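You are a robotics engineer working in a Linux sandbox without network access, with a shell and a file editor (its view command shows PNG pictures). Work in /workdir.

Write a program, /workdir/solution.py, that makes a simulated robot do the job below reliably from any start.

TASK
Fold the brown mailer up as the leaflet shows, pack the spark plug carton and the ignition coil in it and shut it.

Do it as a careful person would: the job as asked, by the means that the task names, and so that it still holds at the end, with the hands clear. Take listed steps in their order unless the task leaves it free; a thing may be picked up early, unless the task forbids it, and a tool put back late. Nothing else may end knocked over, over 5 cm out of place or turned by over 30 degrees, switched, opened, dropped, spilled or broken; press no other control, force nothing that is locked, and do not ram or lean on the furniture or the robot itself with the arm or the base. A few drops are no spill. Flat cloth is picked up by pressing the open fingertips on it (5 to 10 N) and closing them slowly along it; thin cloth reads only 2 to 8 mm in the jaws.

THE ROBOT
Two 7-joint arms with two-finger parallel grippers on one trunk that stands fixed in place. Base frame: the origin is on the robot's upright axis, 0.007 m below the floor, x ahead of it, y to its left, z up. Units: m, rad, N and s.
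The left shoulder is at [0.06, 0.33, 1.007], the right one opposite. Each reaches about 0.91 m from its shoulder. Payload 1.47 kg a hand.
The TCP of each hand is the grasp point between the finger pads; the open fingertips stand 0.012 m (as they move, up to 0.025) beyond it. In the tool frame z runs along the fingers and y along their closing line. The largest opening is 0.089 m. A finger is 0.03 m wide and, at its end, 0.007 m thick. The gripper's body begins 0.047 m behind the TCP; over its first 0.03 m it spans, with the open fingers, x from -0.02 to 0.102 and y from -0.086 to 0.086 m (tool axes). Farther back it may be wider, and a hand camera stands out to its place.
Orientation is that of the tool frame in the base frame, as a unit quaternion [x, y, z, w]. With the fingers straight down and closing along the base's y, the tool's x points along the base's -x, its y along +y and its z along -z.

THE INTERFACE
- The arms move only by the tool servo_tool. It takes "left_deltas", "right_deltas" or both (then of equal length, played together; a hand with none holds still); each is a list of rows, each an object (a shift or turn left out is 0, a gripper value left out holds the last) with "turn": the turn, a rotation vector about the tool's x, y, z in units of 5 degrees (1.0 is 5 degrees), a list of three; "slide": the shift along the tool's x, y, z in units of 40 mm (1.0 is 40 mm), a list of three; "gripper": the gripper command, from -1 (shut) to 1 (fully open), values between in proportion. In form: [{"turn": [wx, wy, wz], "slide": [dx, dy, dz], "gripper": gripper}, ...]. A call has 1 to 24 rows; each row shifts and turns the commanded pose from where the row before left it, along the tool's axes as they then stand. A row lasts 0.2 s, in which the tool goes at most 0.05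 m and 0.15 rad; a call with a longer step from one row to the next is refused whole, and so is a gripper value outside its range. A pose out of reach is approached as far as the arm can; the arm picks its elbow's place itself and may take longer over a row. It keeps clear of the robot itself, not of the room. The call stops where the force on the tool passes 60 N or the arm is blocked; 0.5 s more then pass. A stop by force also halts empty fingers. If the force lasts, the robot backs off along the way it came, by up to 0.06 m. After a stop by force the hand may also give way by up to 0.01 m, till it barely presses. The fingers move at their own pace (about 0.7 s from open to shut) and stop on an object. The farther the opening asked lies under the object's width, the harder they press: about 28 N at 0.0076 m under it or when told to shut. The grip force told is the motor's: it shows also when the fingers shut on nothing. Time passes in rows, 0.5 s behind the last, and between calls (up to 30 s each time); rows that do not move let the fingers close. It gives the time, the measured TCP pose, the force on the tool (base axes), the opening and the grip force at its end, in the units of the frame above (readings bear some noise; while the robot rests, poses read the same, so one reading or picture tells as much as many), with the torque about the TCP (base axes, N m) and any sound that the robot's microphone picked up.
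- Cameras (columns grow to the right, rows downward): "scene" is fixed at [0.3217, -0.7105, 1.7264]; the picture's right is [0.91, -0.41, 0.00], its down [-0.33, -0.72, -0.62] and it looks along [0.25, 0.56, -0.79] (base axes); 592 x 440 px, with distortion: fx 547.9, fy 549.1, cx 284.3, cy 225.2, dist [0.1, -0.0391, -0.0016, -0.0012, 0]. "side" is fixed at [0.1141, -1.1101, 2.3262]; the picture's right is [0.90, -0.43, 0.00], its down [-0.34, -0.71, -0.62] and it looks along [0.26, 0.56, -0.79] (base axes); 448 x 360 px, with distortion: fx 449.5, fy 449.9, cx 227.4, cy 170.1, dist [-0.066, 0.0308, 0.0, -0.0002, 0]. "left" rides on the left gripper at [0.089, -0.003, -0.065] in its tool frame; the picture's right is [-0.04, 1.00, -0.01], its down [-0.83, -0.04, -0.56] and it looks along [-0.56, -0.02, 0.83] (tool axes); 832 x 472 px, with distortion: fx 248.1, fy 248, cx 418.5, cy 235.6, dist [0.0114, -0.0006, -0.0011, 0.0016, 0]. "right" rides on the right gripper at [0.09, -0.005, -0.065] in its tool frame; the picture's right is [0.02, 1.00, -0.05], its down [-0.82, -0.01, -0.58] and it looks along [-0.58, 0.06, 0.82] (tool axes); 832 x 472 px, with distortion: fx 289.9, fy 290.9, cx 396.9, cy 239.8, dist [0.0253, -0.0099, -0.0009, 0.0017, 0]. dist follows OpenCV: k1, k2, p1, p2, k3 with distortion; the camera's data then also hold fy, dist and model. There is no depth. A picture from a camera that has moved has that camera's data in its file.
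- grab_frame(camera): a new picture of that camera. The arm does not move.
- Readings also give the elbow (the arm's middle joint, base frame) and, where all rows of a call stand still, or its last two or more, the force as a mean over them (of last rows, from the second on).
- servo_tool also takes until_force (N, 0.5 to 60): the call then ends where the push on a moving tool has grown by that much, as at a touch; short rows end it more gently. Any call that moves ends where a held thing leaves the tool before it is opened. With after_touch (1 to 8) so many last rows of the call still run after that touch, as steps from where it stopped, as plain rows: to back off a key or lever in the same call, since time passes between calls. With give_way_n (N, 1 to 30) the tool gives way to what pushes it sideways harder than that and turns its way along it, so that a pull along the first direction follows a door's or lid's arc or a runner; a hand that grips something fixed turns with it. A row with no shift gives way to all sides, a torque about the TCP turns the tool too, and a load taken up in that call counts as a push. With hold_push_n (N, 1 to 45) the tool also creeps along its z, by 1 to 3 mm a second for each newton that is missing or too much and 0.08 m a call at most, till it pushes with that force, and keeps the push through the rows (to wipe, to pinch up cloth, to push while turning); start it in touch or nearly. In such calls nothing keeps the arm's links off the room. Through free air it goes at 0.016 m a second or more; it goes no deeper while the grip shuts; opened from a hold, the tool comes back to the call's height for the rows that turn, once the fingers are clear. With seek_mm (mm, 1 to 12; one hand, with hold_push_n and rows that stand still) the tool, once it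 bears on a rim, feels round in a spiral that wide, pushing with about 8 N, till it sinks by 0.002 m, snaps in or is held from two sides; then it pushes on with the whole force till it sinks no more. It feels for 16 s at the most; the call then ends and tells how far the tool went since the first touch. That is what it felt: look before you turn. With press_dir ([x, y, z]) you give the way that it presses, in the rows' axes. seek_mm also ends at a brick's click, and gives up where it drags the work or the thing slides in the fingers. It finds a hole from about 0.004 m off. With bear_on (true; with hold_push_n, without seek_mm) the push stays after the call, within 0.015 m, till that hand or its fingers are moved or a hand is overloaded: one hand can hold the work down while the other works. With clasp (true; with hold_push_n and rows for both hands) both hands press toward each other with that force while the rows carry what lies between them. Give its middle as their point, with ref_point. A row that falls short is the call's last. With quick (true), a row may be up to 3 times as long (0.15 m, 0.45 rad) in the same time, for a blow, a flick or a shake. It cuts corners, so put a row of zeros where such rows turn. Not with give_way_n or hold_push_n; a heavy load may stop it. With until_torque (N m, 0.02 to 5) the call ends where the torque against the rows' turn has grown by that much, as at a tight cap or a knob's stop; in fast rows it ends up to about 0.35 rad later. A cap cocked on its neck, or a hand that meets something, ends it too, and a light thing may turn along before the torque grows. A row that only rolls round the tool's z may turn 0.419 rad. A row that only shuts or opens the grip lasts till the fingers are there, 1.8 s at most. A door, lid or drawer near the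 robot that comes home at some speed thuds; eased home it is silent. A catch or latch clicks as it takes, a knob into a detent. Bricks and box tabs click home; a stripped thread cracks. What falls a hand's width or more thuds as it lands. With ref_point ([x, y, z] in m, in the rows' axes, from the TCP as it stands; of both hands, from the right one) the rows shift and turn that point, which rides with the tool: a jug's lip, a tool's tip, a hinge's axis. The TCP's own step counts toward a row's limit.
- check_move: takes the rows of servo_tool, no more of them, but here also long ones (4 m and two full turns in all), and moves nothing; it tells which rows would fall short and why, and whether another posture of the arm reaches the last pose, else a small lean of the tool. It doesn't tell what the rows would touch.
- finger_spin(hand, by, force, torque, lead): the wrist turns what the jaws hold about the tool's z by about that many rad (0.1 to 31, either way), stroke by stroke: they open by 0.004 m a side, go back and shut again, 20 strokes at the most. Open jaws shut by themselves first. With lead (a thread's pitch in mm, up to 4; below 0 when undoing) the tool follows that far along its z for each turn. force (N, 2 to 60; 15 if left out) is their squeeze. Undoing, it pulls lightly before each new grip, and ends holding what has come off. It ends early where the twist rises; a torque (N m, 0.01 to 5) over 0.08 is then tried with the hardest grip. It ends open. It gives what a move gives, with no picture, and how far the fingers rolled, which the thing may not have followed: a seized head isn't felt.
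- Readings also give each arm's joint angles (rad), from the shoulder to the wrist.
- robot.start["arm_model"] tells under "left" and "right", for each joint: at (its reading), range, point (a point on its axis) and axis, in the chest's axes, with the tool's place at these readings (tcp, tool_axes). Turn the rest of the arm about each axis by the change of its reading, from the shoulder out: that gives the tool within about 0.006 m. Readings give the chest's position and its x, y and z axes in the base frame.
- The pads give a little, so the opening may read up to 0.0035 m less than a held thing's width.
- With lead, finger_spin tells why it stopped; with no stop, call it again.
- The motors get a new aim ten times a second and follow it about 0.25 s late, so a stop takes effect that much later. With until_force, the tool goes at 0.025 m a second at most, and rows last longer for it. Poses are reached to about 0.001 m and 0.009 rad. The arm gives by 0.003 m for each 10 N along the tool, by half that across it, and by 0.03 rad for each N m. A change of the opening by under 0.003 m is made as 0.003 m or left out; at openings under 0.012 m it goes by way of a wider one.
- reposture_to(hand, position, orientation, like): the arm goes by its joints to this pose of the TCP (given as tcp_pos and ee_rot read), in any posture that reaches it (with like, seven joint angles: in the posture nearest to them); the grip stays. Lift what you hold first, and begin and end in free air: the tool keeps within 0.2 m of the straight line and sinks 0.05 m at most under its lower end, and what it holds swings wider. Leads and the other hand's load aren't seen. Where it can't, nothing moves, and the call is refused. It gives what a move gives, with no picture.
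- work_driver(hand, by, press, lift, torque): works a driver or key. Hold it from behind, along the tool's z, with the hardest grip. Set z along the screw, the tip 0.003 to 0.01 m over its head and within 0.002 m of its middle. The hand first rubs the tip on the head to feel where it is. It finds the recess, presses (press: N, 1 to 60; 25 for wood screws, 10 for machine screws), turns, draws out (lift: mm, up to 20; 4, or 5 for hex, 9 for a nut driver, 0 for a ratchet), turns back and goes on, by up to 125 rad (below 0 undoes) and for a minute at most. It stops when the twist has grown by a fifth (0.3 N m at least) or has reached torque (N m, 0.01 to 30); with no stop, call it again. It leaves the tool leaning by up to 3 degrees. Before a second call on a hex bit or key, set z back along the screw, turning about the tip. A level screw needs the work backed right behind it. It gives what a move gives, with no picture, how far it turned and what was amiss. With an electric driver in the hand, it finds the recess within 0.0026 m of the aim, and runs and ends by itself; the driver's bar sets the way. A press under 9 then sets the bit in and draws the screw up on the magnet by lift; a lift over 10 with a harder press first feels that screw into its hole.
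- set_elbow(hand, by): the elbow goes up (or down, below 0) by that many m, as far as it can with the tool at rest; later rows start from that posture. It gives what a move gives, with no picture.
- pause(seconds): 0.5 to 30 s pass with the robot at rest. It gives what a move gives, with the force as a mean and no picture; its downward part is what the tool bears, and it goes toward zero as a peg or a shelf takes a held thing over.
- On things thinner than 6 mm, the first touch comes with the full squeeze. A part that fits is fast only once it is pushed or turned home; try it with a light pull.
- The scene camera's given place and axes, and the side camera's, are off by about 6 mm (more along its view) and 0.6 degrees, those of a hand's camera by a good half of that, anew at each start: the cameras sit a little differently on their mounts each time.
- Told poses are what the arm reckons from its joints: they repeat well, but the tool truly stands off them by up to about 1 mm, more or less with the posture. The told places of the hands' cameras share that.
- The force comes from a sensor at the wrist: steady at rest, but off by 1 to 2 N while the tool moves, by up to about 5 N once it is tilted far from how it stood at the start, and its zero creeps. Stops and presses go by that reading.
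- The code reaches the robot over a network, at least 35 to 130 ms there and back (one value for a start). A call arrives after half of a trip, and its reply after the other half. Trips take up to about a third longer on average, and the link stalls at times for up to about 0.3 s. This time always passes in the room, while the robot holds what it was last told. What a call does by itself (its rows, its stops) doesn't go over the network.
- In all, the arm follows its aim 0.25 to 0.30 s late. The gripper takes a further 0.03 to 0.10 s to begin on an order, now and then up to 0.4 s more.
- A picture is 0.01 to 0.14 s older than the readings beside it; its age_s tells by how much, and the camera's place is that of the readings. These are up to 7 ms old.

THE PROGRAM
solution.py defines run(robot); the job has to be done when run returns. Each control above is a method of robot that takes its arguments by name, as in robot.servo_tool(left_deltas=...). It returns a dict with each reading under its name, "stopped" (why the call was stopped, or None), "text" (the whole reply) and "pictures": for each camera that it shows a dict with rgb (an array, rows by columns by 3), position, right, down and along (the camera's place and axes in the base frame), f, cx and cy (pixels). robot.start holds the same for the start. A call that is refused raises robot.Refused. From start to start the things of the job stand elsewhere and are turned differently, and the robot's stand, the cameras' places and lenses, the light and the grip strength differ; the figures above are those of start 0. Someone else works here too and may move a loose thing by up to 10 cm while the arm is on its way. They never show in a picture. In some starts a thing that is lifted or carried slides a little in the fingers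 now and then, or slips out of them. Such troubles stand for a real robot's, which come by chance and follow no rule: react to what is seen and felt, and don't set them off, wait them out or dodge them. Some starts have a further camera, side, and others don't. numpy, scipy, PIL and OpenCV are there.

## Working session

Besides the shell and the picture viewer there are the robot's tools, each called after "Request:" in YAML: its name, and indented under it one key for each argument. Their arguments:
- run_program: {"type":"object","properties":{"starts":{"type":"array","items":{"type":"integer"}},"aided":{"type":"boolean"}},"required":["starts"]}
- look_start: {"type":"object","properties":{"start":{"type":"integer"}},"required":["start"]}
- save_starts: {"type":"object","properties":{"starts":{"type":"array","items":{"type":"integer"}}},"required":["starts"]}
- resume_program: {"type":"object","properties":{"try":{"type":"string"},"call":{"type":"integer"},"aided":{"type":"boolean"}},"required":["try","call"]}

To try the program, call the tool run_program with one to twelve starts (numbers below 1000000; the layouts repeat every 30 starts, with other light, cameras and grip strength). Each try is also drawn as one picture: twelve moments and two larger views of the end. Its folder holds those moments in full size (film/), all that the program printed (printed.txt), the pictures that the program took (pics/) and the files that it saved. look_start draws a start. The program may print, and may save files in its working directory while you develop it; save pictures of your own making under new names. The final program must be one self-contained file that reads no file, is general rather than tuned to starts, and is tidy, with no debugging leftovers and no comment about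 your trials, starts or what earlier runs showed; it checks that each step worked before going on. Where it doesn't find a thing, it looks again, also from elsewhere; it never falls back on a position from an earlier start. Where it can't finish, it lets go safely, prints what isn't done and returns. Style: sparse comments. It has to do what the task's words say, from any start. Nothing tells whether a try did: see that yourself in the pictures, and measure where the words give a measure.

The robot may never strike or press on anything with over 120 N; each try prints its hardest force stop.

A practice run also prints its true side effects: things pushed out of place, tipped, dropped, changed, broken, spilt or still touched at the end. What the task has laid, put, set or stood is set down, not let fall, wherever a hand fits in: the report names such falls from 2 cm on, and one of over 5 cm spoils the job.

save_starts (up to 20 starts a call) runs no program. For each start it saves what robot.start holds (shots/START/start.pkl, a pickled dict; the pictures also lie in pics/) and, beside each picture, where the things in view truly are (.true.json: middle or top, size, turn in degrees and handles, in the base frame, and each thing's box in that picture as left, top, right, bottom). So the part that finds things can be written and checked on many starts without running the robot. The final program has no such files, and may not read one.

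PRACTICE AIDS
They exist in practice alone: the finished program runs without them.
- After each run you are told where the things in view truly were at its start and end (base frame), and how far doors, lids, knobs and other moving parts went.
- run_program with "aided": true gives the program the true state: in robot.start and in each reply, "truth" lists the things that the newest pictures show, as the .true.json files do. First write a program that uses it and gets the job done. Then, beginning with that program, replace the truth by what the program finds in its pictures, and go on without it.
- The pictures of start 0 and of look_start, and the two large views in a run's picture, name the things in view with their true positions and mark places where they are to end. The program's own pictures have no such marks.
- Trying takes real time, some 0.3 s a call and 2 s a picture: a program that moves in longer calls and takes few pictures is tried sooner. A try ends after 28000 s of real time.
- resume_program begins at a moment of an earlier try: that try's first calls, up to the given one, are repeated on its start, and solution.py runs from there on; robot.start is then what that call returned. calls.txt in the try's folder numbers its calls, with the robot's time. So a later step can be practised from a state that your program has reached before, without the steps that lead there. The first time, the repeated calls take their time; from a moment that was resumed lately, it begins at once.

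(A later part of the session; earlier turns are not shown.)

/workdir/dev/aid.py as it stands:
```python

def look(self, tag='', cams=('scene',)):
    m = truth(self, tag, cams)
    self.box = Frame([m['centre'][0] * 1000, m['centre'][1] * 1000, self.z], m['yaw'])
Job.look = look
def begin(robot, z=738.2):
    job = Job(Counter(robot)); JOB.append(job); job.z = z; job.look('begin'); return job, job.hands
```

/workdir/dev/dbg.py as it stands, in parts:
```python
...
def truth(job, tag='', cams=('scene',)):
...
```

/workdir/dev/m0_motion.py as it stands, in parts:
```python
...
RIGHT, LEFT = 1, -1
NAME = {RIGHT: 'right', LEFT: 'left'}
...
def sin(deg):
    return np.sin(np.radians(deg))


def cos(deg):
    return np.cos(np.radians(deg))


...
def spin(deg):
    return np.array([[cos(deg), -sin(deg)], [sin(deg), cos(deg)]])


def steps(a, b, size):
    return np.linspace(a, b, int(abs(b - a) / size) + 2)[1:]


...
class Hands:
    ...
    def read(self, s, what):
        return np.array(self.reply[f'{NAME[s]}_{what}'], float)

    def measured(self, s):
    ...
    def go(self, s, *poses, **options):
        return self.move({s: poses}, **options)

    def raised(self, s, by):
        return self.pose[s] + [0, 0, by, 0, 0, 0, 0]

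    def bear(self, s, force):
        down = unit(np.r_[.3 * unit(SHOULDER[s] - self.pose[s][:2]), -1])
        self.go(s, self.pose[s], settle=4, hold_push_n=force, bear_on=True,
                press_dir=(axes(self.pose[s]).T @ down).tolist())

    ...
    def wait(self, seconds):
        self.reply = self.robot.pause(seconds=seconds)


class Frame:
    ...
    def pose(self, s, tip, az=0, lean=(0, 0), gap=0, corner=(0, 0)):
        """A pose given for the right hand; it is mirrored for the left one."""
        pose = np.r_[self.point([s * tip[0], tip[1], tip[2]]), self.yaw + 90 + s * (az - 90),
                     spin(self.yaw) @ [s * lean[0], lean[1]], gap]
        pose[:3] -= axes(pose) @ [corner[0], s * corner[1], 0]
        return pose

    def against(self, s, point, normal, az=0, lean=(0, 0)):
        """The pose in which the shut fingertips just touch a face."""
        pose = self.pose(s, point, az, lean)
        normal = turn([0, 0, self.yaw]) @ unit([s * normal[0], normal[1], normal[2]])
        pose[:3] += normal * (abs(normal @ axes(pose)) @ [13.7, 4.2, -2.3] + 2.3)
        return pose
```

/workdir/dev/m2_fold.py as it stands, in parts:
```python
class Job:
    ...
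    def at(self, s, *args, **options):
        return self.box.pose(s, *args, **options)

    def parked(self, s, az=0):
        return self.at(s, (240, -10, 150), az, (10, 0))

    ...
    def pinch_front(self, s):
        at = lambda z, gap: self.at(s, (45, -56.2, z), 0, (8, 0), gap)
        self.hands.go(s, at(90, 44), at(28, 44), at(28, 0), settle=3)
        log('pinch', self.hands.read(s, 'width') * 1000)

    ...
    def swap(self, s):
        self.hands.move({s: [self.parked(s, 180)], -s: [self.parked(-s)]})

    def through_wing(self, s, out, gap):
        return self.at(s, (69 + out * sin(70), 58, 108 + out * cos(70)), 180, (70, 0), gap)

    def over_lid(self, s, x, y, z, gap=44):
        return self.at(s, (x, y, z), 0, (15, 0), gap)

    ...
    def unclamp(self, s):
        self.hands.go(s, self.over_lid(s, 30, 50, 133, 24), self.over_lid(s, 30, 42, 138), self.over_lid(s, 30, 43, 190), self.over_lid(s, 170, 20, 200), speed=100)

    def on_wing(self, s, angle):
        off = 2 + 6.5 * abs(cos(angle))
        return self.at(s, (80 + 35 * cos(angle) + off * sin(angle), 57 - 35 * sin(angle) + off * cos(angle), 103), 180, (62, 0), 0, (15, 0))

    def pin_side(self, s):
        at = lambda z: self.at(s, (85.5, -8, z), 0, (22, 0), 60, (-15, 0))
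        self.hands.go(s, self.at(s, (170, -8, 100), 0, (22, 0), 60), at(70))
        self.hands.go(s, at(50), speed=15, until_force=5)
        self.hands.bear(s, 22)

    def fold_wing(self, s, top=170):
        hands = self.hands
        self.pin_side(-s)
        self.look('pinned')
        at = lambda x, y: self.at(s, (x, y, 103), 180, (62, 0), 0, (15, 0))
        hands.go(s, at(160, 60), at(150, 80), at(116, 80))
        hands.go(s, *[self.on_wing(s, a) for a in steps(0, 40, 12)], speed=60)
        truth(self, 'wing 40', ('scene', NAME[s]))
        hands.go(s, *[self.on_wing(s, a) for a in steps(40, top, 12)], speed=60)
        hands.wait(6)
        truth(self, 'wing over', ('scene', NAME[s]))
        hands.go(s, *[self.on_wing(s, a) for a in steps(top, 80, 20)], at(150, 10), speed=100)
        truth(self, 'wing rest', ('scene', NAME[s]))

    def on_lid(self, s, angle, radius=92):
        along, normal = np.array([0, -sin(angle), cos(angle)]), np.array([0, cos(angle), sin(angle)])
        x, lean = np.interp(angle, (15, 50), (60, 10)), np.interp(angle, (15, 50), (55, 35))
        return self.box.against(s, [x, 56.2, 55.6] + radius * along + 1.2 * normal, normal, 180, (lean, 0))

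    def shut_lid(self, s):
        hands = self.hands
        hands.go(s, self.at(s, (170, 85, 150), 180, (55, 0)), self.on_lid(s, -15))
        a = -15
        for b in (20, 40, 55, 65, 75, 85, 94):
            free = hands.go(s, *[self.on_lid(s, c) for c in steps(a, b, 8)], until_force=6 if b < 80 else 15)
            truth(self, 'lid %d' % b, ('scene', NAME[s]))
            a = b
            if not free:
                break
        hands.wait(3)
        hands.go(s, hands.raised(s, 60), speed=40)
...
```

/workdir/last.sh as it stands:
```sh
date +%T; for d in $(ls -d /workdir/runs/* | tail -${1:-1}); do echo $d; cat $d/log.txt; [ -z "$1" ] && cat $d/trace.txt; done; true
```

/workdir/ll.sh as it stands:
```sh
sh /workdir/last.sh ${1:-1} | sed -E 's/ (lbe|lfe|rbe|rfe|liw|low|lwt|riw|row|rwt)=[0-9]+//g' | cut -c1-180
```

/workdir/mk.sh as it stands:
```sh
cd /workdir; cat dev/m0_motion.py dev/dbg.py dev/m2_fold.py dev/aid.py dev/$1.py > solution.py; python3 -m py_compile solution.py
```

```bash
cd /workdir && ls runs/029_start7/film && cat runs/029_start7/calls.txt | tail -6
```

```text
00_252s.png
01_267s.png
02_267s.png
03_281s.png
04_281s.png
05_300s.png
06_300s.png
07_311s.png
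08_311s.png
09_327s.png
10_327s.png
11_329s.png
195 310.6 s grab_frame
196 310.7 s grab_frame
197 313.1 s servo_tool
198 323.7 s pause
199 327.3 s servo_tool
200 329.2 s servo_tool
```

View /workdir/runs/029_start7/film.png

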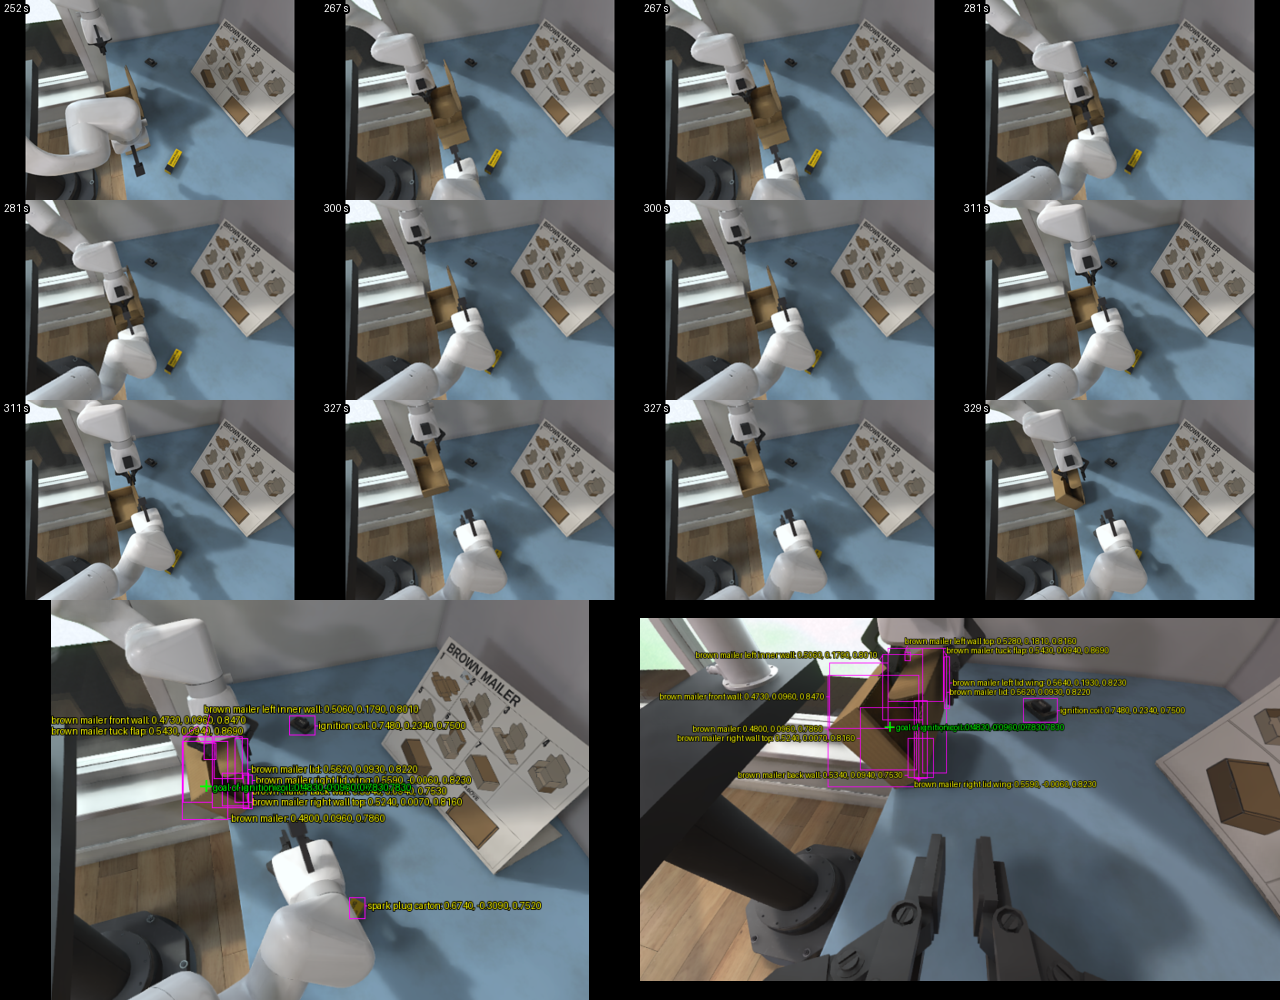

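```bash
cd /workdir
python3 - <<'E'
s=open('dev/m2_fold.py').read()
s=s.replace("self.over_lid(s, 30, 50, 133, 24), self.over_lid(s, 30, 42, 138), self.over_lid(s, 30, 43, 190), self.over_lid(s, 170, 20, 200), speed=100)",
"self.over_lid(s, 30, 54, 138, 24), self.over_lid(s, 30, 46, 142, 50), self.over_lid(s, 30, 34, 155, 76), self.over_lid(s, 30, 34, 190, 76), self.over_lid(s, 170, 20, 200, 60), speed=100)")
open('dev/m2_fold.py','w').write(s)
E
cat > dev/x_lid.py <<'E'
def run(robot):
    job, h = begin(robot); s = RIGHT
    h.pose[LEFT][6] = h.pose[RIGHT][6] = 0
    h.wait(10); job.unclamp(LEFT)
    h.go(s, job.through_wing(s, 0, 16), job.through_wing(s, 0, 16), job.through_wing(s, 80, 16))
    job.look('tuck rest', ('scene', 'right'))
    job.fold_wing(RIGHT)
    h.go(LEFT, job.at(LEFT, (130, -8, 80), 0, (22, 0), 60))
    job.swap(LEFT); job.look('free')
    job.fold_wing(LEFT)
    job.shut_lid(LEFT)
E
sh mk.sh x_lid
```

```text
(no output)
```

Request:
resume_program:
  try: "027_start7"
  call: 195
  aided: true

```text
start 7: the program crashed; ended at 369 s after 31 calls; force stops 0; side effects: none; picture: runs/030_start7/film.png
truly, at the start (base frame, m): brown mailer middle [0.593, -0.028, 0.739], turned -100.0 degrees; spark plug carton middle [0.674, -0.309, 0.752], turned 40.0 degrees; brown mailer inside top [0.597, -0.029, 0.741], turned -100.0 degrees; ignition coil middle [0.748, 0.234, 0.75], turned 121.0 degrees; brown mailer left front ear middle [0.531, 0.095, 0.739], turned to -0.0 degrees (shut 90.0, open 0.0); brown mailer right front ear middle [0.494, -0.124, 0.739], turned to -0.0 degrees (shut 90.0, open 0.0); brown mailer front wall middle [0.511, -0.014, 0.739], turned to -0.0 degrees (shut 90.0, open 0.0); brown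 mailer right inner wall middle [0.564, -0.202, 0.739], turned to 0.0 degrees (shut 90.0, open 0.0); brown mailer right wall top middle [0.569, -0.173, 0.739], turned to 0.0 degrees (shut 90.0, open 0.0); brown mailer right outer wall middle [0.574, -0.144, 0.739], turned to -0.0 degrees (shut 90.0, open 0.0); brown mailer left outer wall middle [0.613, 0.087, 0.739], turned to -0.0 degrees (shut 90.0, open 0.0); brown mailer left wall top middle [0.618, 0.117, 0.739], turned to 0.0 degrees (shut 90.0, open 0.0); brown mailer left inner wall middle [0.623, 0.146, 0.739], turned to 0.0 degrees (shut 90.0, open 0.0); brown mailer right back ear middle [0.656, -0.152, 0.739], turned to 0.0 degrees (shut 90.0, open 0.0)
truly, at the end (base frame, m): brown mailer middle [0.588, -0.011, 0.739], turned -77.0 degrees; spark plug carton middle [0.674, -0.309, 0.752], turned 40.0 degrees; brown mailer inside top [0.592, -0.01, 0.741], turned -77.0 degrees; ignition coil middle [0.748, 0.234, 0.75], turned 121.0 degrees; brown mailer right front ear middle [0.576, -0.102, 0.765], turned to 89.5 degrees (shut 90.0, open 0.0); brown mailer right outer wall middle [0.607, -0.098, 0.767], turned to 89.5 degrees (shut 90.0, open 0.0); brown mailer right wall top middle [0.607, -0.096, 0.794], turned to 83.8 degrees (shut 90.0, open 0.0); brown mailer right inner wall middle [0.606, -0.092, 0.768], turned to 95.4 degrees (shut 90.0, open 0.0); brown mailer left lid wing middle [0.62, 0.099, 0.85], turned to -0.5 degrees (shut 90.0, open 0.0); brown mailer right lid wing middle [0.663, -0.096, 0.85], turned to -0.2 degrees (shut 90.0, open 0.0); brown mailer front wall middle [0.533, -0.023, 0.766], turned to 89.9 degrees (shut 90.0, open 0.0); brown mailer left wall top middle [0.569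, 0.074, 0.794], turned to 94.5 degrees (shut 90.0, open 0.0); brown mailer left outer wall middle [0.568, 0.077, 0.767], turned to 89.5 degrees (shut 90.0, open 0.0); brown mailer left inner wall middle [0.57, 0.071, 0.767], turned to 84.7 degrees (shut 90.0, open 0.0); brown mailer back wall middle [0.643, 0.001, 0.767], turned to 89.9 degrees (shut 90.0, open 0.0); brown mailer left front ear middle [0.538, 0.067, 0.765], turned to 89.5 degrees (shut 90.0, open 0.0)
truly, parts that move: brown mailer left front ear turns from 90 (shut) to 0 (open) degrees: -0 at the start, -0 to 89.5 on the way, 89.5 at the end; brown mailer right front ear turns from 90 (shut) to 0 (open) degrees: -0 at the start, -0 to 89.5 on the way, 89.5 at the end; brown mailer front wall turns from 90 (shut) to 0 (open) degrees: -0 at the start, -0 to 89.9 on the way, 89.9 at the end; brown mailer right inner wall turns from 90 (shut) to 0 (open) degrees: 0 at the start, 0 to 95.4 on the way, 95.4 at the end; brown mailer right wall top turns from 90 (shut) to 0 (open) degrees: 0 at the start, 0 to 83.8 on the way, 83.8 at the end; brown mailer right outer wall turns from 90 (shut) to 0 (open) degrees: -0 at the start, -0 to 89.5 on the way, 89.5 at the end; brown mailer left outer wall turns from 90 (shut) to 0 (open) degrees: -0 at the start, -0 to 89.5 on the way, 89.5 at the end; brown mailer left wall top turns from 90 (shut) to 0 (open) degrees: 0 at the start, 0 to 94.5 on the way, 94.5 at the end
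Traceback (most recent call last):
  File "solution.py", line 531, in run
    job.fold_wing(LEFT)
    ~~~~~~~~~~~~~^^^^^^
  File "solution.py", line 486, in fold_wing
    hands.go(s, at(160, 60), at(150, 80), at(116, 80))
    ~~~~~~~~^^^^^^^^^^^^^^^^^^^^^^^^^^^^^^^^^^^^^^^^^^
  File "solution.py", line 177, in go
    return self.move({s: poses}, **options)
           ~~~~~~~~~^^^^^^^^^^^^^^^^^^^^^^^
  File "solution.py", line 155, in move
    raise Trouble(f'a move was stopped: {stopped}')
<run_path>.Trouble: a move was stopped: stopped in row 10 (left hand): the arm was blocked (forearm on something outside); the commanded pose is now the measured one
```

```bash
cd /workdir && sh ll.sh; tail -10 $(ls -d runs/* | tail -1)/trace.txt
```

```text
07:43:44
/workdir/runs/030_start7
begin call 1 t 310.6 [0.552, -0.017, 0.741] -88.0 2 bw=90 l=2 tf=172
tuck rest call 6 t 326.9 [0.555, -0.016, 0.739] -88.0 0 bw=90 l=1 tf=104
pinned call 10 t 333.9 [0.557, -0.023, 0.741] -90.0 1 bw=90 fw=90 l=1
  ! 335.9 ['stopped in row 4 (left hand): the held thing left the tool; the commanded pose is now the measured one']
wing 40 call 15 t 338.4 [0.574, -0.018, 0.739] -86.0 0 fw=90 rlw=1
wing over call 19 t 348.0 [0.58, -0.02, 0.739] -81.0 0 l=1 tf=104
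wing rest call 22 t 350.6 [0.58, -0.02, 0.739] -81.0 0 bw=90 fw=90
free call 26 t 360.0 [0.58, -0.02, 0.739] -81.0 0 tf=104
pinned call 30 t 366.4 [0.588, -0.011, 0.739] -77.0 0 bw=90 fw=90 l=1 tf=104
  ! 369.0 ['the left forearm leant on something, up to 25 N', 'stopped in row 10 (left hand): the arm was blocked (forearm on something outside); the commanded pose is now the meas
350.6 r tip 156.8 9.6 89.6 | err -0.2 -0.4 -0.1 -0 -0 0 | F 1.2 -0.1 -0.3 | w 0.0 | q -0.9 0.8 0.9 2.0 0.7 0.9 -2.2 | el -0.49 
352.6 l tip -132.9 -14.6 58.5 | err -2.9 -6.6 -21.5 0 -0 -1 | F 0.1 -0.1 -0.1 | w 60.0 | q 0.3 0.3 0.1 2.1 0.6 0.6 1.5 | el 0.29 
358.6 l tip -236.0 -10.0 145.7 | err -0.3 0.2 -0.6 -0 -0 0 | F 0.1 -0.3 -0.4 | w 3.2 | q -0.1 0.1 0.3 2.1 0.2 0.9 -1.4 | el 0.33 
358.6 r tip 236.4 -9.6 147.8 | err -0.3 -0.4 0.2 -0 -0 -0 | F 0.5 0.1 -0.4 | w 0.0 | q -0.3 0.1 0.4 2.1 0.2 0.9 1.4 | el -0.34 
360.0 l tip -240.1 -10.3 149.2 | err -0.1 -0.3 -0.8 0 -0 0 | F 0.4 -0.0 -0.1 | w 0.0 | q -0.1 0.1 0.3 2.1 0.2 0.9 -1.5 | el 0.33 
360.0 r tip 238.8 -10.5 149.5 | err -1.2 -0.5 -0.5 0 -0 -0 | F 0.6 0.1 -0.3 | w 0.0 | q -0.3 0.1 0.4 2.1 0.2 0.9 1.5 | el -0.34 
362.2 r tip 98.0 -8.4 64.7 | err -1.4 -0.4 0.3 0 0 -0 | F 0.5 0.0 -0.3 | w 60.0 | q -0.2 0.5 0.5 1.9 0.2 0.8 1.5 | el -0.34 
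364.2 r tip 98.5 -7.8 51.6 | err -0.9 0.2 7.2 0 0 -0 | F 0.7 -0.0 1.0 | w 60.0 | q -0.2 0.6 0.5 1.9 0.2 0.7 1.5 | el -0.34 STOP
366.4 r tip 100.0 -12.7 34.2 | err 1.6 -4.9 -17.4 -0 -0 0 | F 1.0 -0.2 -0.4 | w 60.0 | q -0.2 0.6 0.5 1.9 0.2 0.7 1.5 | el -0.34 
369.0 l tip -166.2 60.9 91.3 | err -43.2 -19.1 1.6 -0 0 -1 | F 0.5 -0.1 -1.2 | w 0.0 | q -0.4 0.5 0.4 2.0 1.2 0.9 -2.4 | el 0.39 STOP
```

```bash
cd /workdir
python3 - <<'E'
s=open('dev/m2_fold.py').read()
i=s.index('    def on_wing')
s=s[:i]+'''    def on_wing(self, s, angle):
        off = 2 + 6.5 * abs(cos(angle))
        return self.at(s, (80 + 35 * cos(angle) + off * sin(angle), 57 - 35 * sin(angle) + off * cos(angle), 103), 180,
                       (np.interp(angle, (20, 120), (45, 62)), 0), 0, (15, 0))

    def unpinch(self, s):
        at = lambda z: self.at(s, (45, -56.2, z), 0, (8, 0), 30)
        self.hands.go(s, at(28), at(28), at(80))

    def fold_wing(self, s, top=170):
        hands = self.hands
        hands.go(-s, self.at(-s, (170, -70, 130), 0, (8, 0), 44))
        self.pinch_front(-s)
        self.look('pinched')
        at = lambda x, y: self.at(s, (x, y, 103), 180, (45, 0), 0, (15, 0))
        hands.go(s, at(142, 50), at(138, 80), at(116, 80))
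        hands.go(s, *[self.on_wing(s, a) for a in steps(0, 40, 12)], speed=60)
        truth(self, 'wing 40', ('scene', NAME[s]))
        hands.go(s, *[self.on_wing(s, a) for a in steps(40, top, 12)], speed=60)
        hands.wait(6)
        truth(self, 'wing over', ('scene', NAME[s]))
        hands.go(s, *[self.on_wing(s, a) for a in steps(top, 80, 20)], at(140, 10), speed=100)
        truth(self, 'wing rest', ('scene', NAME[s]))
        self.unpinch(-s)
        hands.go(-s, self.at(-s, (170, -70, 130), 0, (8, 0), 30))

    def on_lid(self, s, angle, radius=92):
        along, normal = np.array([0, -sin(angle), cos(angle)]), np.array([0, cos(angle), sin(angle)])
        return self.box.against(s, [30, 56.2, 55.6] + radius * along + 1.2 * normal, normal, 0, (20, 0))

    def pin_front(self, s):
        at = lambda z: self.at(s, (50, -52, z), 270, (0, -6), 40, (-15, 0))
        self.hands.go(s, self.at(s, (170, -70, 130), 200, (8, 0), 40), self.at(s, (110, -80, 110), 265, (0, -6), 40), at(90), at(68))
        self.hands.go(s, at(48), speed=15, until_force=5)
        self.hands.bear(s, 20)

    def shut_lid(self, s):
        hands = self.hands
        self.pin_front(-s)
        self.look('pinned')
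        hands.go(s, self.at(s, (150, 85, 160), 0, (20, 0)), self.on_lid(s, -12))
        a = -12
        for b in (20, 40, 55, 72, 85, 94):
            free = hands.go(s, *[self.on_lid(s, c) for c in steps(a, b, 8)], until_force=6 if b < 80 else 15)
            truth(self, 'lid %d' % b, ('scene', NAME[s]))
            a = b
            if b == 55:
                hands.go(-s, hands.raised(-s, 20), self.at(-s, (90, -100, 90), 265, (0, -6), 40), self.at(-s, (170, -70, 130), 180, (8, 0), 40))
            if not free:
                break
        hands.wait(3)
        hands.go(s, hands.raised(s, 60), speed=40)
        truth(self, 'released', ('scene', NAME[s]))
        hands.wait(15)
        truth(self, 'later', ('scene', NAME[s]))
'''
open('dev/m2_fold.py','w').write(s)
E
cat > dev/x_lid.py <<'E'
def run(robot):
    job, h = begin(robot)
    job.fold_wing(RIGHT)
    h.go(RIGHT, job.parked(RIGHT, 180)); h.go(LEFT, job.parked(LEFT))
    job.swap(LEFT); job.look('free')
    job.fold_wing(LEFT)
    h.go(LEFT, job.parked(LEFT, 180)); h.go(RIGHT, job.parked(RIGHT))
    job.swap(RIGHT); job.look('free')
    job.shut_lid(LEFT)
E
sh mk.sh x_lid
```

```text
(no output)
```

Request:
resume_program:
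  try: "030_start7"
  call: 201
  aided: true

```text
start 7: the program ran to its end; ended at 440 s after 69 calls; force stops 0; side effects: rt box hangs over the edge; picture: runs/031_start7/film.png
truly, at the start (base frame, m): brown mailer middle [0.593, -0.028, 0.739], turned -100.0 degrees; spark plug carton middle [0.674, -0.309, 0.752], turned 40.0 degrees; brown mailer inside top [0.597, -0.029, 0.741], turned -100.0 degrees; ignition coil middle [0.748, 0.234, 0.75], turned 121.0 degrees; brown mailer left front ear middle [0.531, 0.095, 0.739], turned to -0.0 degrees (shut 90.0, open 0.0); brown mailer right front ear middle [0.494, -0.124, 0.739], turned to -0.0 degrees (shut 90.0, open 0.0); brown mailer front wall middle [0.511, -0.014, 0.739], turned to -0.0 degrees (shut 90.0, open 0.0); brown mailer right inner wall middle [0.564, -0.202, 0.739], turned to 0.0 degrees (shut 90.0, open 0.0); brown mailer right wall top middle [0.569, -0.173, 0.739], turned to 0.0 degrees (shut 90.0, open 0.0); brown mailer right outer wall middle [0.574, -0.144, 0.739], turned to -0.0 degrees (shut 90.0, open 0.0); brown mailer left outer wall middle [0.613, 0.087, 0.739], turned to -0.0 degrees (shut 90.0, open 0.0); brown mailer left wall top middle [0.618, 0.117, 0.739], turned to 0.0 degrees (shut 90.0, open 0.0); brown mailer left inner wall middle [0.623, 0.146, 0.739], turned to 0.0 degrees (shut 90.0, open 0.0); brown mailer right back ear middle [0.656, -0.152, 0.739], turned to 0.0 degrees (shut 90.0, open 0.0)
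truly, at the end (base frame, m): brown mailer middle [0.539, -0.014, 0.739], turned -82.0 degrees; spark plug carton middle [0.674, -0.309, 0.752], turned 40.0 degrees; ignition coil middle [0.748, 0.234, 0.75], turned 121.0 degrees; brown mailer tuck flap middle [0.512, -0.018, 0.863], turned to 102.6 degrees (shut 90.0, open 0.0); brown mailer lid middle [0.56, -0.011, 0.838], turned to 36.0 degrees (shut 90.0, open 0.0); brown mailer left lid wing middle [0.532, 0.066, 0.827], turned to 90.0 degrees (shut 90.0, open 0.0); brown mailer right lid wing middle [0.554, -0.091, 0.827], turned to 92.4 degrees (shut 90.0, open 0.0); brown mailer left wall top middle [0.526, 0.072, 0.794], turned to 94.5 degrees (shut 90.0, open 0.0); brown mailer right wall top middle [0.551, -0.1, 0.794], turned to 83.8 degrees (shut 90.0, open 0.0); brown mailer right front ear middle [0.519, -0.104, 0.765], turned to 89.5 degrees (shut 90.0, open 0.0); brown mailer left inner wall middle [0.527, 0.069, 0.767], turned to 84.7 degrees (shut 90.0, open 0.0); brown mailer left outer wall middle [0.526, 0.075, 0.767], turned to 89.5 degrees (shut 90.0, open 0.0); brown mailer right outer wall middle [0.551, -0.103, 0.767], turned to 89.5 degrees (shut 90.0, open 0.0); brown mailer front wall middle [0.483, -0.022, 0.766], turned to 90.0 degrees (shut 90.0, open 0.0); brown mailer right inner wall middle [0.55, -0.097, 0.768], turned to 95.4 degrees (shut 90.0, open 0.0); brown mailer back wall middle [0.594, -0.006, 0.767], turned to 91.4 degrees (shut 90.0, open 0.0)
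truly, parts that move: brown mailer left front ear turns from 90 (shut) to 0 (open) degrees: -0 at the start, -0 to 89.5 on the way, 89.5 at the end; brown mailer right front ear turns from 90 (shut) to 0 (open) degrees: -0 at the start, -0 to 89.5 on the way, 89.5 at the end; brown mailer front wall turns from 90 (shut) to 0 (open) degrees: -0 at the start, -0 to 91.4 on the way, 90 at the end; brown mailer right inner wall turns from 90 (shut) to 0 (open) degrees: 0 at the start, 0 to 95.4 on the way, 95.4 at the end; brown mailer right wall top turns from 90 (shut) to 0 (open) degrees: 0 at the start, 0 to 83.8 on the way, 83.8 at the end; brown mailer right outer wall turns from 90 (shut) to 0 (open) degrees: -0 at the start, -0 to 89.5 on the way, 89.5 at the end; brown mailer left outer wall turns from 90 (shut) to 0 (open) degrees: -0 at the start, -0 to 89.5 on the way, 89.5 at the end; brown mailer left wall top turns from 90 (shut) to 0 (open) degrees: 0 at the start, 0 to 94.5 on the way, 94.5 at the end
```

```bash
cd /workdir && sh ll.sh; tail -12 $(ls -d runs/* | tail -1)/trace.txt
```

```text
07:56:10
/workdir/runs/031_start7
begin call 1 t 327.1 [0.555, -0.016, 0.739] -88.0 0 bw=90 l=1 tf=104
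pinch 2.4
pinched call 4 t 332.2 [0.555, -0.018, 0.74] -88.0 0 bw=90 fw=90 l=2
wing 40 call 8 t 335.9 [0.555, -0.018, 0.74] -88.0 1 bw=91 fw=91 l=6 rlw=21
wing over call 12 t 345.4 [0.556, -0.016, 0.74] -87.0 0 bw=88 fw=90 l=-3 rlw=157 tf=104
wing rest call 15 t 347.9 [0.555, -0.017, 0.74] -88.0 0 bw=89 fw=90 rlw=92
free call 22 t 360.4 [0.555, -0.017, 0.739] -88.0 0 rlw=92 tf=104
pinch 2.4
pinched call 25 t 365.4 [0.555, -0.016, 0.739] -88.0 0 bw=89 fw=90 l=2 rlw=92 tf=104
wing 40 call 29 t 369.9 [0.554, -0.016, 0.74] -88.0 1 bw=91 fw=91 l=6 llw=22 rlw=92
wing over call 33 t 379.5 [0.557, -0.018, 0.74] -89.0 0 bw=88 fw=90 l=-4 llw=153 tf=104
wing rest call 36 t 382.0 [0.555, -0.016, 0.74] -88.0 0 bw=89 fw=90 llw=90 rlw=92
free call 43 t 395.2 [0.555, -0.016, 0.739] -88.0 0 llw=90 rlw=92 tf=104
pinned call 47 t 402.5 [0.555, -0.015, 0.739] -88.0 0 bw=89 fw=91 rlw=92 tf=104
lid 20 call 51 t 407.5 [0.555, -0.015, 0.74] -88.0 1 bw=91 fw=91 l=18 llw=90 rlw=92 tf=104
lid 40 call 54 t 409.8 [0.555, -0.015, 0.74] -88.0 1 fw=91 l=37 llw=90 rlw=92 tf=104
lid 55 call 57 t 411.6 [0.555, -0.015, 0.74] -88.0 0 fw=91 l=53 llw=90 rlw=92 tf=104
  ! 412.8 ['stopped in row 3 (right hand): the held thing left the tool; the commanded pose is now the measured one']
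lid 72 call 62 t 418.0 [0.548, -0.014, 0.74] -86.0 0 bw=91 fw=90 l=63 llw=90 rlw=92 tf=103
released call 66 t 424.0 [0.539, -0.014, 0.739] -82.0 0 fw=90 l=36 llw=90 rlw=92 tf=103
later call 69 t 439.8 [0.539, -0.014, 0.739] -82.0 0 fw=90 l=36 llw=90 rlw=92 tf=103
395.2 l tip -240.3 -10.8 149.8 | err -0.3 -0.8 -0.2 0 0 -0 | F 0.3 -0.0 -0.6 | w 0.0 | q 0.1 0.1 0.0 2.1 0.2 0.9 1.6 | el 0.32 
398.9 r tip 49.6 -67.2 66.9 | err -0.4 -0.3 0.5 -0 0 -0 | F 0.6 -0.1 0.0 | w 39.9 | q -0.3 0.4 0.8 2.2 -0.5 0.7 -2.2 | el -0.33 
400.9 r tip 49.4 -66.7 54.7 | err -0.6 0.2 8.3 -0 0 -0 | F 0.7 -0.4 0.7 | w 39.9 | q -0.2 0.4 0.8 2.2 -0.6 0.7 -2.2 | el -0.33 STOP
402.5 r tip 49.4 -65.7 53.4 | err 0.0 1.0 -1.3 0 -1 -0 | F 2.5 -2.7 22.5 | w 41.7 | q -0.2 0.4 0.8 2.2 -0.6 0.6 -2.2 | el -0.32 
404.8 l tip -30.1 83.5 143.1 | err -0.1 0.2 -0.8 0 0 -0 | F 0.3 0.1 -0.5 | w 0.0 | q 0.3 0.6 0.1 1.5 0.3 1.0 1.8 | el 0.26 
407.5 l tip -30.2 32.3 144.8 | err -0.2 -0.3 -0.1 -0 0 -0 | F -0.6 1.5 0.0 | w 0.0 | q 0.3 0.4 0.1 1.7 0.3 0.9 1.8 | el 0.27 
409.8 l tip -30.0 3.0 131.0 | err -0.0 -0.4 -0.5 -0 0 -0 | F 0.2 1.5 -0.2 | w 0.0 | q 0.4 0.4 0.1 1.9 0.4 0.8 1.8 | el 0.27 
411.6 l tip -30.4 -14.7 115.2 | err -0.4 -0.1 0.3 -0 0 -0 | F -0.5 1.4 0.2 | w 0.0 | q 0.4 0.3 0.1 2.0 0.4 0.7 1.8 | el 0.27 
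412.8 r tip 72.3 -87.1 74.0 | err -97.7 -17.1 -56.0 88 -5 8 | F 0.4 -0.0 -0.5 | w 39.6 | q -0.4 0.3 0.9 2.3 -0.4 0.7 -2.3 | el -0.33 STOP
416.0 r tip 170.7 -70.6 129.3 | err 0.7 -0.6 -0.7 -0 0 0 | F 0.7 -0.1 -0.3 | w 39.6 | q -0.5 0.0 0.8 2.3 0.2 0.8 -1.4 | el -0.32 
418.0 l tip -30.8 -26.2 97.8 | err -0.8 2.8 6.9 0 0 -0 | F 0.6 0.4 1.9 | w 0.0 | q 0.4 0.3 0.1 2.0 0.4 0.7 1.8 | el 0.27 STOP
424.0 l tip -30.6 -25.5 158.0 | err 0.2 0.7 0.2 0 0 0 | F 0.5 -0.3 -0.5 | w 0.0 | q 0.4 0.2 0.1 2.0 0.4 0.8 1.9 | el 0.28 
```

```bash
cd /workdir
sed -i 's/\[30, 56.2, 55.6\]/[42, 56.2, 55.6]/; s/if b == 55:/if b == 74:/; s/(20, 40, 55, 72, 85, 94)/(55, 74, 85, 96)/' dev/m2_fold.py
cat > dev/x_lid.py <<'E'
def run(robot):
    job, h = begin(robot)
    job.shut_lid(LEFT)
E
sh mk.sh x_lid
```

```text
(no output)
```

Request:
resume_program:
  try: "031_start7"
  call: 244
  aided: true

```text
start 7: the program ran to its end; ended at 444 s after 27 calls; force stops 0; side effects: rt box lid is still touched; picture: runs/032_start7/film.png
truly, at the start (base frame, m): brown mailer middle [0.593, -0.028, 0.739], turned -100.0 degrees; spark plug carton middle [0.674, -0.309, 0.752], turned 40.0 degrees; brown mailer inside top [0.597, -0.029, 0.741], turned -100.0 degrees; ignition coil middle [0.748, 0.234, 0.75], turned 121.0 degrees; brown mailer left front ear middle [0.531, 0.095, 0.739], turned to -0.0 degrees (shut 90.0, open 0.0); brown mailer right front ear middle [0.494, -0.124, 0.739], turned to -0.0 degrees (shut 90.0, open 0.0); brown mailer front wall middle [0.511, -0.014, 0.739], turned to -0.0 degrees (shut 90.0, open 0.0); brown mailer right inner wall middle [0.564, -0.202, 0.739], turned to 0.0 degrees (shut 90.0, open 0.0); brown mailer right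 wall top middle [0.569, -0.173, 0.739], turned to 0.0 degrees (shut 90.0, open 0.0); brown mailer right outer wall middle [0.574, -0.144, 0.739], turned to -0.0 degrees (shut 90.0, open 0.0); brown mailer left outer wall middle [0.613, 0.087, 0.739], turned to -0.0 degrees (shut 90.0, open 0.0); brown mailer left wall top middle [0.618, 0.117, 0.739], turned to 0.0 degrees (shut 90.0, open 0.0); brown mailer left inner wall middle [0.623, 0.146, 0.739], turned to 0.0 degrees (shut 90.0, open 0.0); brown mailer right back ear middle [0.656, -0.152, 0.739], turned to 0.0 degrees (shut 90.0, open 0.0)
truly, at the end (base frame, m): brown mailer middle [0.547, -0.012, 0.739], turned -84.0 degrees; spark plug carton middle [0.674, -0.309, 0.752], turned 40.0 degrees; ignition coil middle [0.748, 0.234, 0.75], turned 121.0 degrees; brown mailer tuck flap middle [0.501, -0.017, 0.828], turned to 103.2 degrees (shut 90.0, open 0.0); brown mailer lid middle [0.555, -0.011, 0.823], turned to 57.3 degrees (shut 90.0, open 0.0); brown mailer left lid wing middle [0.535, 0.067, 0.806], turned to 90.0 degrees (shut 90.0, open 0.0); brown mailer left wall top middle [0.538, 0.074, 0.794], turned to 94.5 degrees (shut 90.0, open 0.0); brown mailer left inner wall middle [0.538, 0.071, 0.767], turned to 84.7 degrees (shut 90.0, open 0.0); brown mailer left outer wall middle [0.538, 0.077, 0.767], turned to 89.5 degrees (shut 90.0, open 0.0); brown mailer front wall middle [0.49, -0.018, 0.766], turned to 89.4 degrees (shut 90.0, open 0.0); brown mailer back wall middle [0.602, -0.007, 0.767], turned to 91.3 degrees (shut 90.0, open 0.0); brown mailer right lid wing middle [0.551, -0.091, 0.806], turned to 92.5 degrees (shut 90.0, open 0.0); brown mailer right wall top middle [0.555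, -0.099, 0.794], turned to 83.8 degrees (shut 90.0, open 0.0); brown mailer right front ear middle [0.523, -0.102, 0.766], turned to 89.5 degrees (shut 90.0, open 0.0); brown mailer right outer wall middle [0.555, -0.102, 0.767], turned to 89.5 degrees (shut 90.0, open 0.0); brown mailer right inner wall middle [0.555, -0.095, 0.768], turned to 95.4 degrees (shut 90.0, open 0.0)
truly, parts that move: brown mailer left front ear turns from 90 (shut) to 0 (open) degrees: -0 at the start, -0 to 89.5 on the way, 89.5 at the end; brown mailer right front ear turns from 90 (shut) to 0 (open) degrees: -0 at the start, -0 to 89.5 on the way, 89.5 at the end; brown mailer front wall turns from 90 (shut) to 0 (open) degrees: -0 at the start, -0 to 91.4 on the way, 89.4 at the end; brown mailer right inner wall turns from 90 (shut) to 0 (open) degrees: 0 at the start, 0 to 95.4 on the way, 95.4 at the end; brown mailer right wall top turns from 90 (shut) to 0 (open) degrees: 0 at the start, 0 to 83.8 on the way, 83.8 at the end; brown mailer right outer wall turns from 90 (shut) to 0 (open) degrees: -0 at the start, -0 to 89.5 on the way, 89.5 at the end; brown mailer left outer wall turns from 90 (shut) to 0 (open) degrees: -0 at the start, -0 to 89.5 on the way, 89.5 at the end; brown mailer left wall top turns from 90 (shut) to 0 (open) degrees: 0 at the start, 0 to 94.5 on the way, 94.5 at the end
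```

```bash
cd /workdir && sh ll.sh; tail -7 $(ls -d runs/* | tail -1)/trace.txt
```

```text
08:00:24
/workdir/runs/032_start7
begin call 1 t 395.3 [0.555, -0.016, 0.739] -88.0 0 llw=90 rlw=92
pinned call 5 t 402.6 [0.555, -0.016, 0.739] -88.0 0 bw=89 fw=91 rlw=92 tf=104
lid 55 call 9 t 410.5 [0.555, -0.015, 0.74] -88.0 1 fw=91 l=51 llw=90 rlw=92 tf=104
lid 74 call 12 t 413.4 [0.555, -0.015, 0.739] -88.0 0 fw=91 l=72 llw=90 rlw=92 tf=109
  ! 414.5 ['stopped in row 3 (right hand): the held thing left the tool; the commanded pose is now the measured one']
lid 85 call 17 t 419.1 [0.552, -0.014, 0.74] -87.0 0 bw=91 fw=91 l=83 llw=90 rlw=92 tf=103
lid 96 call 20 t 420.9 [0.552, -0.014, 0.739] -87.0 0 bw=91 fw=89 l=92 llw=90 rlw=92 tf=103
released call 24 t 427.7 [0.547, -0.012, 0.739] -84.0 0 bw=91 fw=89 l=57 llw=90 rlw=92 tf=103
later call 27 t 443.5 [0.547, -0.012, 0.739] -84.0 0 bw=91 fw=89 l=57 llw=90 rlw=92 tf=103
410.5 l tip -43.1 -13.0 115.9 | err -1.1 1.6 1.0 0 -0 -0 | F -1.3 2.0 1.1 | w 0.0 | q 0.3 0.3 0.1 2.0 0.4 0.7 1.8 | el 0.28 
413.4 l tip -41.7 -29.5 87.9 | err 0.3 0.8 0.1 -0 0 -0 | F -0.6 0.0 1.2 | w 0.0 | q 0.3 0.3 0.2 2.1 0.4 0.6 1.8 | el 0.27 
414.5 r tip 77.2 -91.7 76.8 | err -92.8 -21.7 -53.2 87 -6 8 | F 0.6 -0.5 0.0 | w 39.6 | q -0.4 0.2 0.9 2.3 -0.4 0.7 -2.3 | el -0.33 STOP
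417.8 r tip 171.3 -70.1 129.6 | err 1.3 -0.1 -0.4 -0 -0 0 | F 0.5 -0.0 -0.2 | w 39.6 | q -0.5 0.0 0.8 2.3 0.2 0.8 -1.4 | el -0.32 
419.1 l tip -41.5 -34.2 69.7 | err 0.5 0.7 -0.3 -0 0 -0 | F 0.8 0.2 1.1 | w 0.0 | q 0.3 0.3 0.2 2.1 0.5 0.6 1.7 | el 0.27 
420.9 l tip -41.6 -34.3 56.8 | err 0.4 1.7 4.4 0 -0 -0 | F -2.2 -2.3 8.6 | w 0.0 | q 0.3 0.4 0.2 2.1 0.5 0.6 1.7 | el 0.27 
427.7 l tip -40.7 -35.1 112.2 | err 1.3 0.8 -0.2 -0 0 -0 | F 0.2 -0.2 -0.2 | w 0.0 | q 0.4 0.3 0.1 2.1 0.4 0.7 1.8 | el 0.28 
```

```bash
cd /workdir
python3 - <<'E'
s=open('dev/m2_fold.py').read()
i=s.index('    def over_lid'); j=s.index('    def on_wing')
s=s[:i]+'''    def astride(self, s, lid, tuck, x=55, slack=0):
        """One fingertip on the lid and the other on the tuck flap, when they stand at these angles."""
        front = np.array([56.2, 55.6]) + spin(lid) @ ([0, 109.7] + spin(tuck) @ [3.5, 38])
        back = 56.2 + (3.5 - (front[1] - 55.6) * sin(lid)) / cos(lid) + slack
        return self.at(s, (x, (front[0] + back) / 2, front[1] - 2.3), 0, (20, 0), max(back - front[0] - 4.6, 30), (15, 0))

    def on_tuck(self, s, angle, x=0):
        y, z = np.array([57, 165.3]) + spin(angle) @ [3.5, 38]
        return self.at(s, (x, y + 25, z - 2.3), 0, (15, 0), 44, (15, 0))

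    def fold_tuck(self, s):
        hands = self.hands
        hands.go(-s, self.at(-s, (200, 58, 160), 180, (60, 0), 40), self.through_wing(-s, 75, 40), self.through_wing(-s, 0, 40), self.through_wing(-s, 0, 0), settle=3)
        truth(self, 'wing pinched %.1f' % hands.measured(-s)[6], ('scene', NAME[-s]))
        hands.go(s, self.at(s, (150, 10, 245), 0, (15, 0), 44), self.at(s, (20, 100, 240), 0, (15, 0), 44), self.on_tuck(s, -20))
        hands.go(s, *[self.on_tuck(s, a) for a in steps(-20, 100, 15)], speed=50)
        truth(self, 'tuck over', (NAME[-s],))
        hands.go(s, self.at(s, (0, 55, 230), 0, (15, 0), 44), self.at(s, (170, 0, 220), 0, (15, 0), 44))
        hands.go(-s, self.through_wing(-s, 0, 16), self.through_wing(-s, 0, 16), self.through_wing(-s, 80, 16))
        truth(self, 'tuck rest', (NAME[-s],))

'''+s[j:]
i=s.index('    def on_lid'); j=s.index('    def pin_front')
s=s[:i]+'''    def on_lid(self, s, angle, radius=80):
        y, z = np.array([56.2, 55.6]) + spin(angle) @ [3.5, radius]
        return self.at(s, (55, y - 32.3, z - 2.3), 0, (20, 0), 60, (15, 0))

'''+s[j:]
i=s.index('    def shut_lid')
s=s[:i]+'''    def shut_lid(self, s):
        hands = self.hands
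        self.pin_front(-s)
        self.look('pinned')
        hands.go(s, self.at(s, (170, 40, 230), 0, (20, 0), 44), self.at(s, (45, 55, 230), 0, (20, 0), 44), self.on_tuck(s, 40, 55))
        hands.go(s, *[self.on_tuck(s, a, 55) for a in steps(40, 80, 15)], self.astride(s, 0, 90, slack=5), speed=50)
        truth(self, 'astride', ('scene', NAME[s]))
        hands.go(s, *[self.astride(s, a, 92) for a in steps(0, 30, 8)], speed=50)
        truth(self, 'lid 30', ('scene', NAME[s]))
        hands.go(s, *[self.astride(s, a, 97) for a in steps(30, 52, 8)], speed=50)
        truth(self, 'lid 52', ('scene', NAME[s]))
        hands.go(s, *[self.on_lid(s, a) for a in steps(52, 78, 8)], until_force=8)
        truth(self, 'lid 78', ('scene', NAME[s]))
        hands.go(-s, hands.raised(-s, 20), self.at(-s, (90, -100, 90), 265, (0, -6), 40))
        hands.go(s, self.on_lid(s, 85), self.on_lid(s, 94), speed=25)
        truth(self, 'lid shut', ('scene', NAME[s]))
        hands.go(-s, self.at(-s, (170, -70, 130), 180, (8, 0), 40))
        hands.wait(10)
        for a in (91, 90, 88, 85, 80):
            hands.go(s, self.on_lid(s, a), speed=25, settle=5)
            truth(self, 'ease %d %s' % (a, hands.reply[NAME[s] + '_mean force']), (NAME[-s],))
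        hands.go(s, hands.raised(s, 70), speed=40, settle=5)
        truth(self, 'released %s' % hands.reply[NAME[s] + '_mean force'], ('scene', NAME[-s]))
        hands.wait(30)
        truth(self, 'later', ('scene', NAME[-s]))
'''
open('dev/m2_fold.py','w').write(s)
E
cat > dev/x_lid.py <<'E'
def run(robot):
    job, h = begin(robot)
    job.fold_tuck(LEFT); job.look('free')
    job.fold_wing(RIGHT)
    h.go(RIGHT, job.parked(RIGHT, 180)); h.go(LEFT, job.parked(LEFT))
    job.swap(LEFT); job.look('free')
    job.fold_wing(LEFT)
    h.go(LEFT, job.parked(LEFT, 180)); h.go(RIGHT, job.parked(RIGHT))
    job.swap(RIGHT); job.look('free')
    job.shut_lid(LEFT)
E
sh mk.sh x_lid
```

```text
(no output)
```

Request:
resume_program:
  try: "027_start7"
  call: 185
  aided: true

```text
start 7: the program ran to its end; ended at 466 s after 93 calls; force stops 0; side effects: rt box hangs over the edge; picture: runs/033_start7/film.png
truly, at the start (base frame, m): brown mailer middle [0.593, -0.028, 0.739], turned -100.0 degrees; spark plug carton middle [0.674, -0.309, 0.752], turned 40.0 degrees; brown mailer inside top [0.597, -0.029, 0.741], turned -100.0 degrees; ignition coil middle [0.748, 0.234, 0.75], turned 121.0 degrees; brown mailer left front ear middle [0.531, 0.095, 0.739], turned to -0.0 degrees (shut 90.0, open 0.0); brown mailer right front ear middle [0.494, -0.124, 0.739], turned to -0.0 degrees (shut 90.0, open 0.0); brown mailer front wall middle [0.511, -0.014, 0.739], turned to -0.0 degrees (shut 90.0, open 0.0); brown mailer right inner wall middle [0.564, -0.202, 0.739], turned to 0.0 degrees (shut 90.0, open 0.0); brown mailer right wall top middle [0.569, -0.173, 0.739], turned to 0.0 degrees (shut 90.0, open 0.0); brown mailer right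 outer wall middle [0.574, -0.144, 0.739], turned to -0.0 degrees (shut 90.0, open 0.0); brown mailer left outer wall middle [0.613, 0.087, 0.739], turned to -0.0 degrees (shut 90.0, open 0.0); brown mailer left wall top middle [0.618, 0.117, 0.739], turned to 0.0 degrees (shut 90.0, open 0.0); brown mailer left inner wall middle [0.623, 0.146, 0.739], turned to 0.0 degrees (shut 90.0, open 0.0); brown mailer right back ear middle [0.656, -0.152, 0.739], turned to 0.0 degrees (shut 90.0, open 0.0)
truly, at the end (base frame, m): brown mailer middle [0.537, -0.017, 0.739], turned -87.0 degrees; spark plug carton middle [0.674, -0.309, 0.752], turned 40.0 degrees; ignition coil middle [0.748, 0.234, 0.75], turned 121.0 degrees; brown mailer tuck flap middle [0.478, -0.02, 0.853], turned to 40.0 degrees (shut 90.0, open 0.0); brown mailer lid middle [0.547, -0.016, 0.825], turned to 54.5 degrees (shut 90.0, open 0.0); brown mailer left lid wing middle [0.53, 0.062, 0.809], turned to 92.8 degrees (shut 90.0, open 0.0); brown mailer left wall top middle [0.532, 0.07, 0.794], turned to 94.5 degrees (shut 90.0, open 0.0); brown mailer right lid wing middle [0.538, -0.096, 0.809], turned to 92.5 degrees (shut 90.0, open 0.0); brown mailer right wall top middle [0.542, -0.104, 0.794], turned to 83.8 degrees (shut 90.0, open 0.0); brown mailer front wall middle [0.481, -0.02, 0.766], turned to 90.7 degrees (shut 90.0, open 0.0); brown mailer left inner wall middle [0.532, 0.067, 0.767], turned to 84.7 degrees (shut 90.0, open 0.0); brown mailer left outer wall middle [0.532, 0.073, 0.767], turned to 89.5 degrees (shut 90.0, open 0.0); brown mailer right outer wall middle [0.542, -0.106, 0.767], turned to 89.5 degrees (shut 90.0, open 0.0); brown mailer right inner wall middle [0.542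, -0.1, 0.768], turned to 95.4 degrees (shut 90.0, open 0.0); brown mailer back wall middle [0.593, -0.014, 0.767], turned to 91.3 degrees (shut 90.0, open 0.0)
truly, parts that move: brown mailer left front ear turns from 90 (shut) to 0 (open) degrees: -0 at the start, -0 to 89.5 on the way, 89.5 at the end; brown mailer right front ear turns from 90 (shut) to 0 (open) degrees: -0 at the start, -0 to 90 on the way, 89.5 at the end; brown mailer front wall turns from 90 (shut) to 0 (open) degrees: -0 at the start, -0 to 91.4 on the way, 90.7 at the end; brown mailer right inner wall turns from 90 (shut) to 0 (open) degrees: 0 at the start, 0 to 107.9 on the way, 95.4 at the end; brown mailer right wall top turns from 90 (shut) to 0 (open) degrees: 0 at the start, 0 to 100.4 on the way, 83.8 at the end; brown mailer right outer wall turns from 90 (shut) to 0 (open) degrees: -0 at the start, -0.2 to 90.4 on the way, 89.5 at the end; brown mailer left outer wall turns from 90 (shut) to 0 (open) degrees: -0 at the start, -0 to 89.5 on the way, 89.5 at the end; brown mailer left wall top turns from 90 (shut) to 0 (open) degrees: 0 at the start, 0 to 95.7 on the way, 94.5 at the end
```

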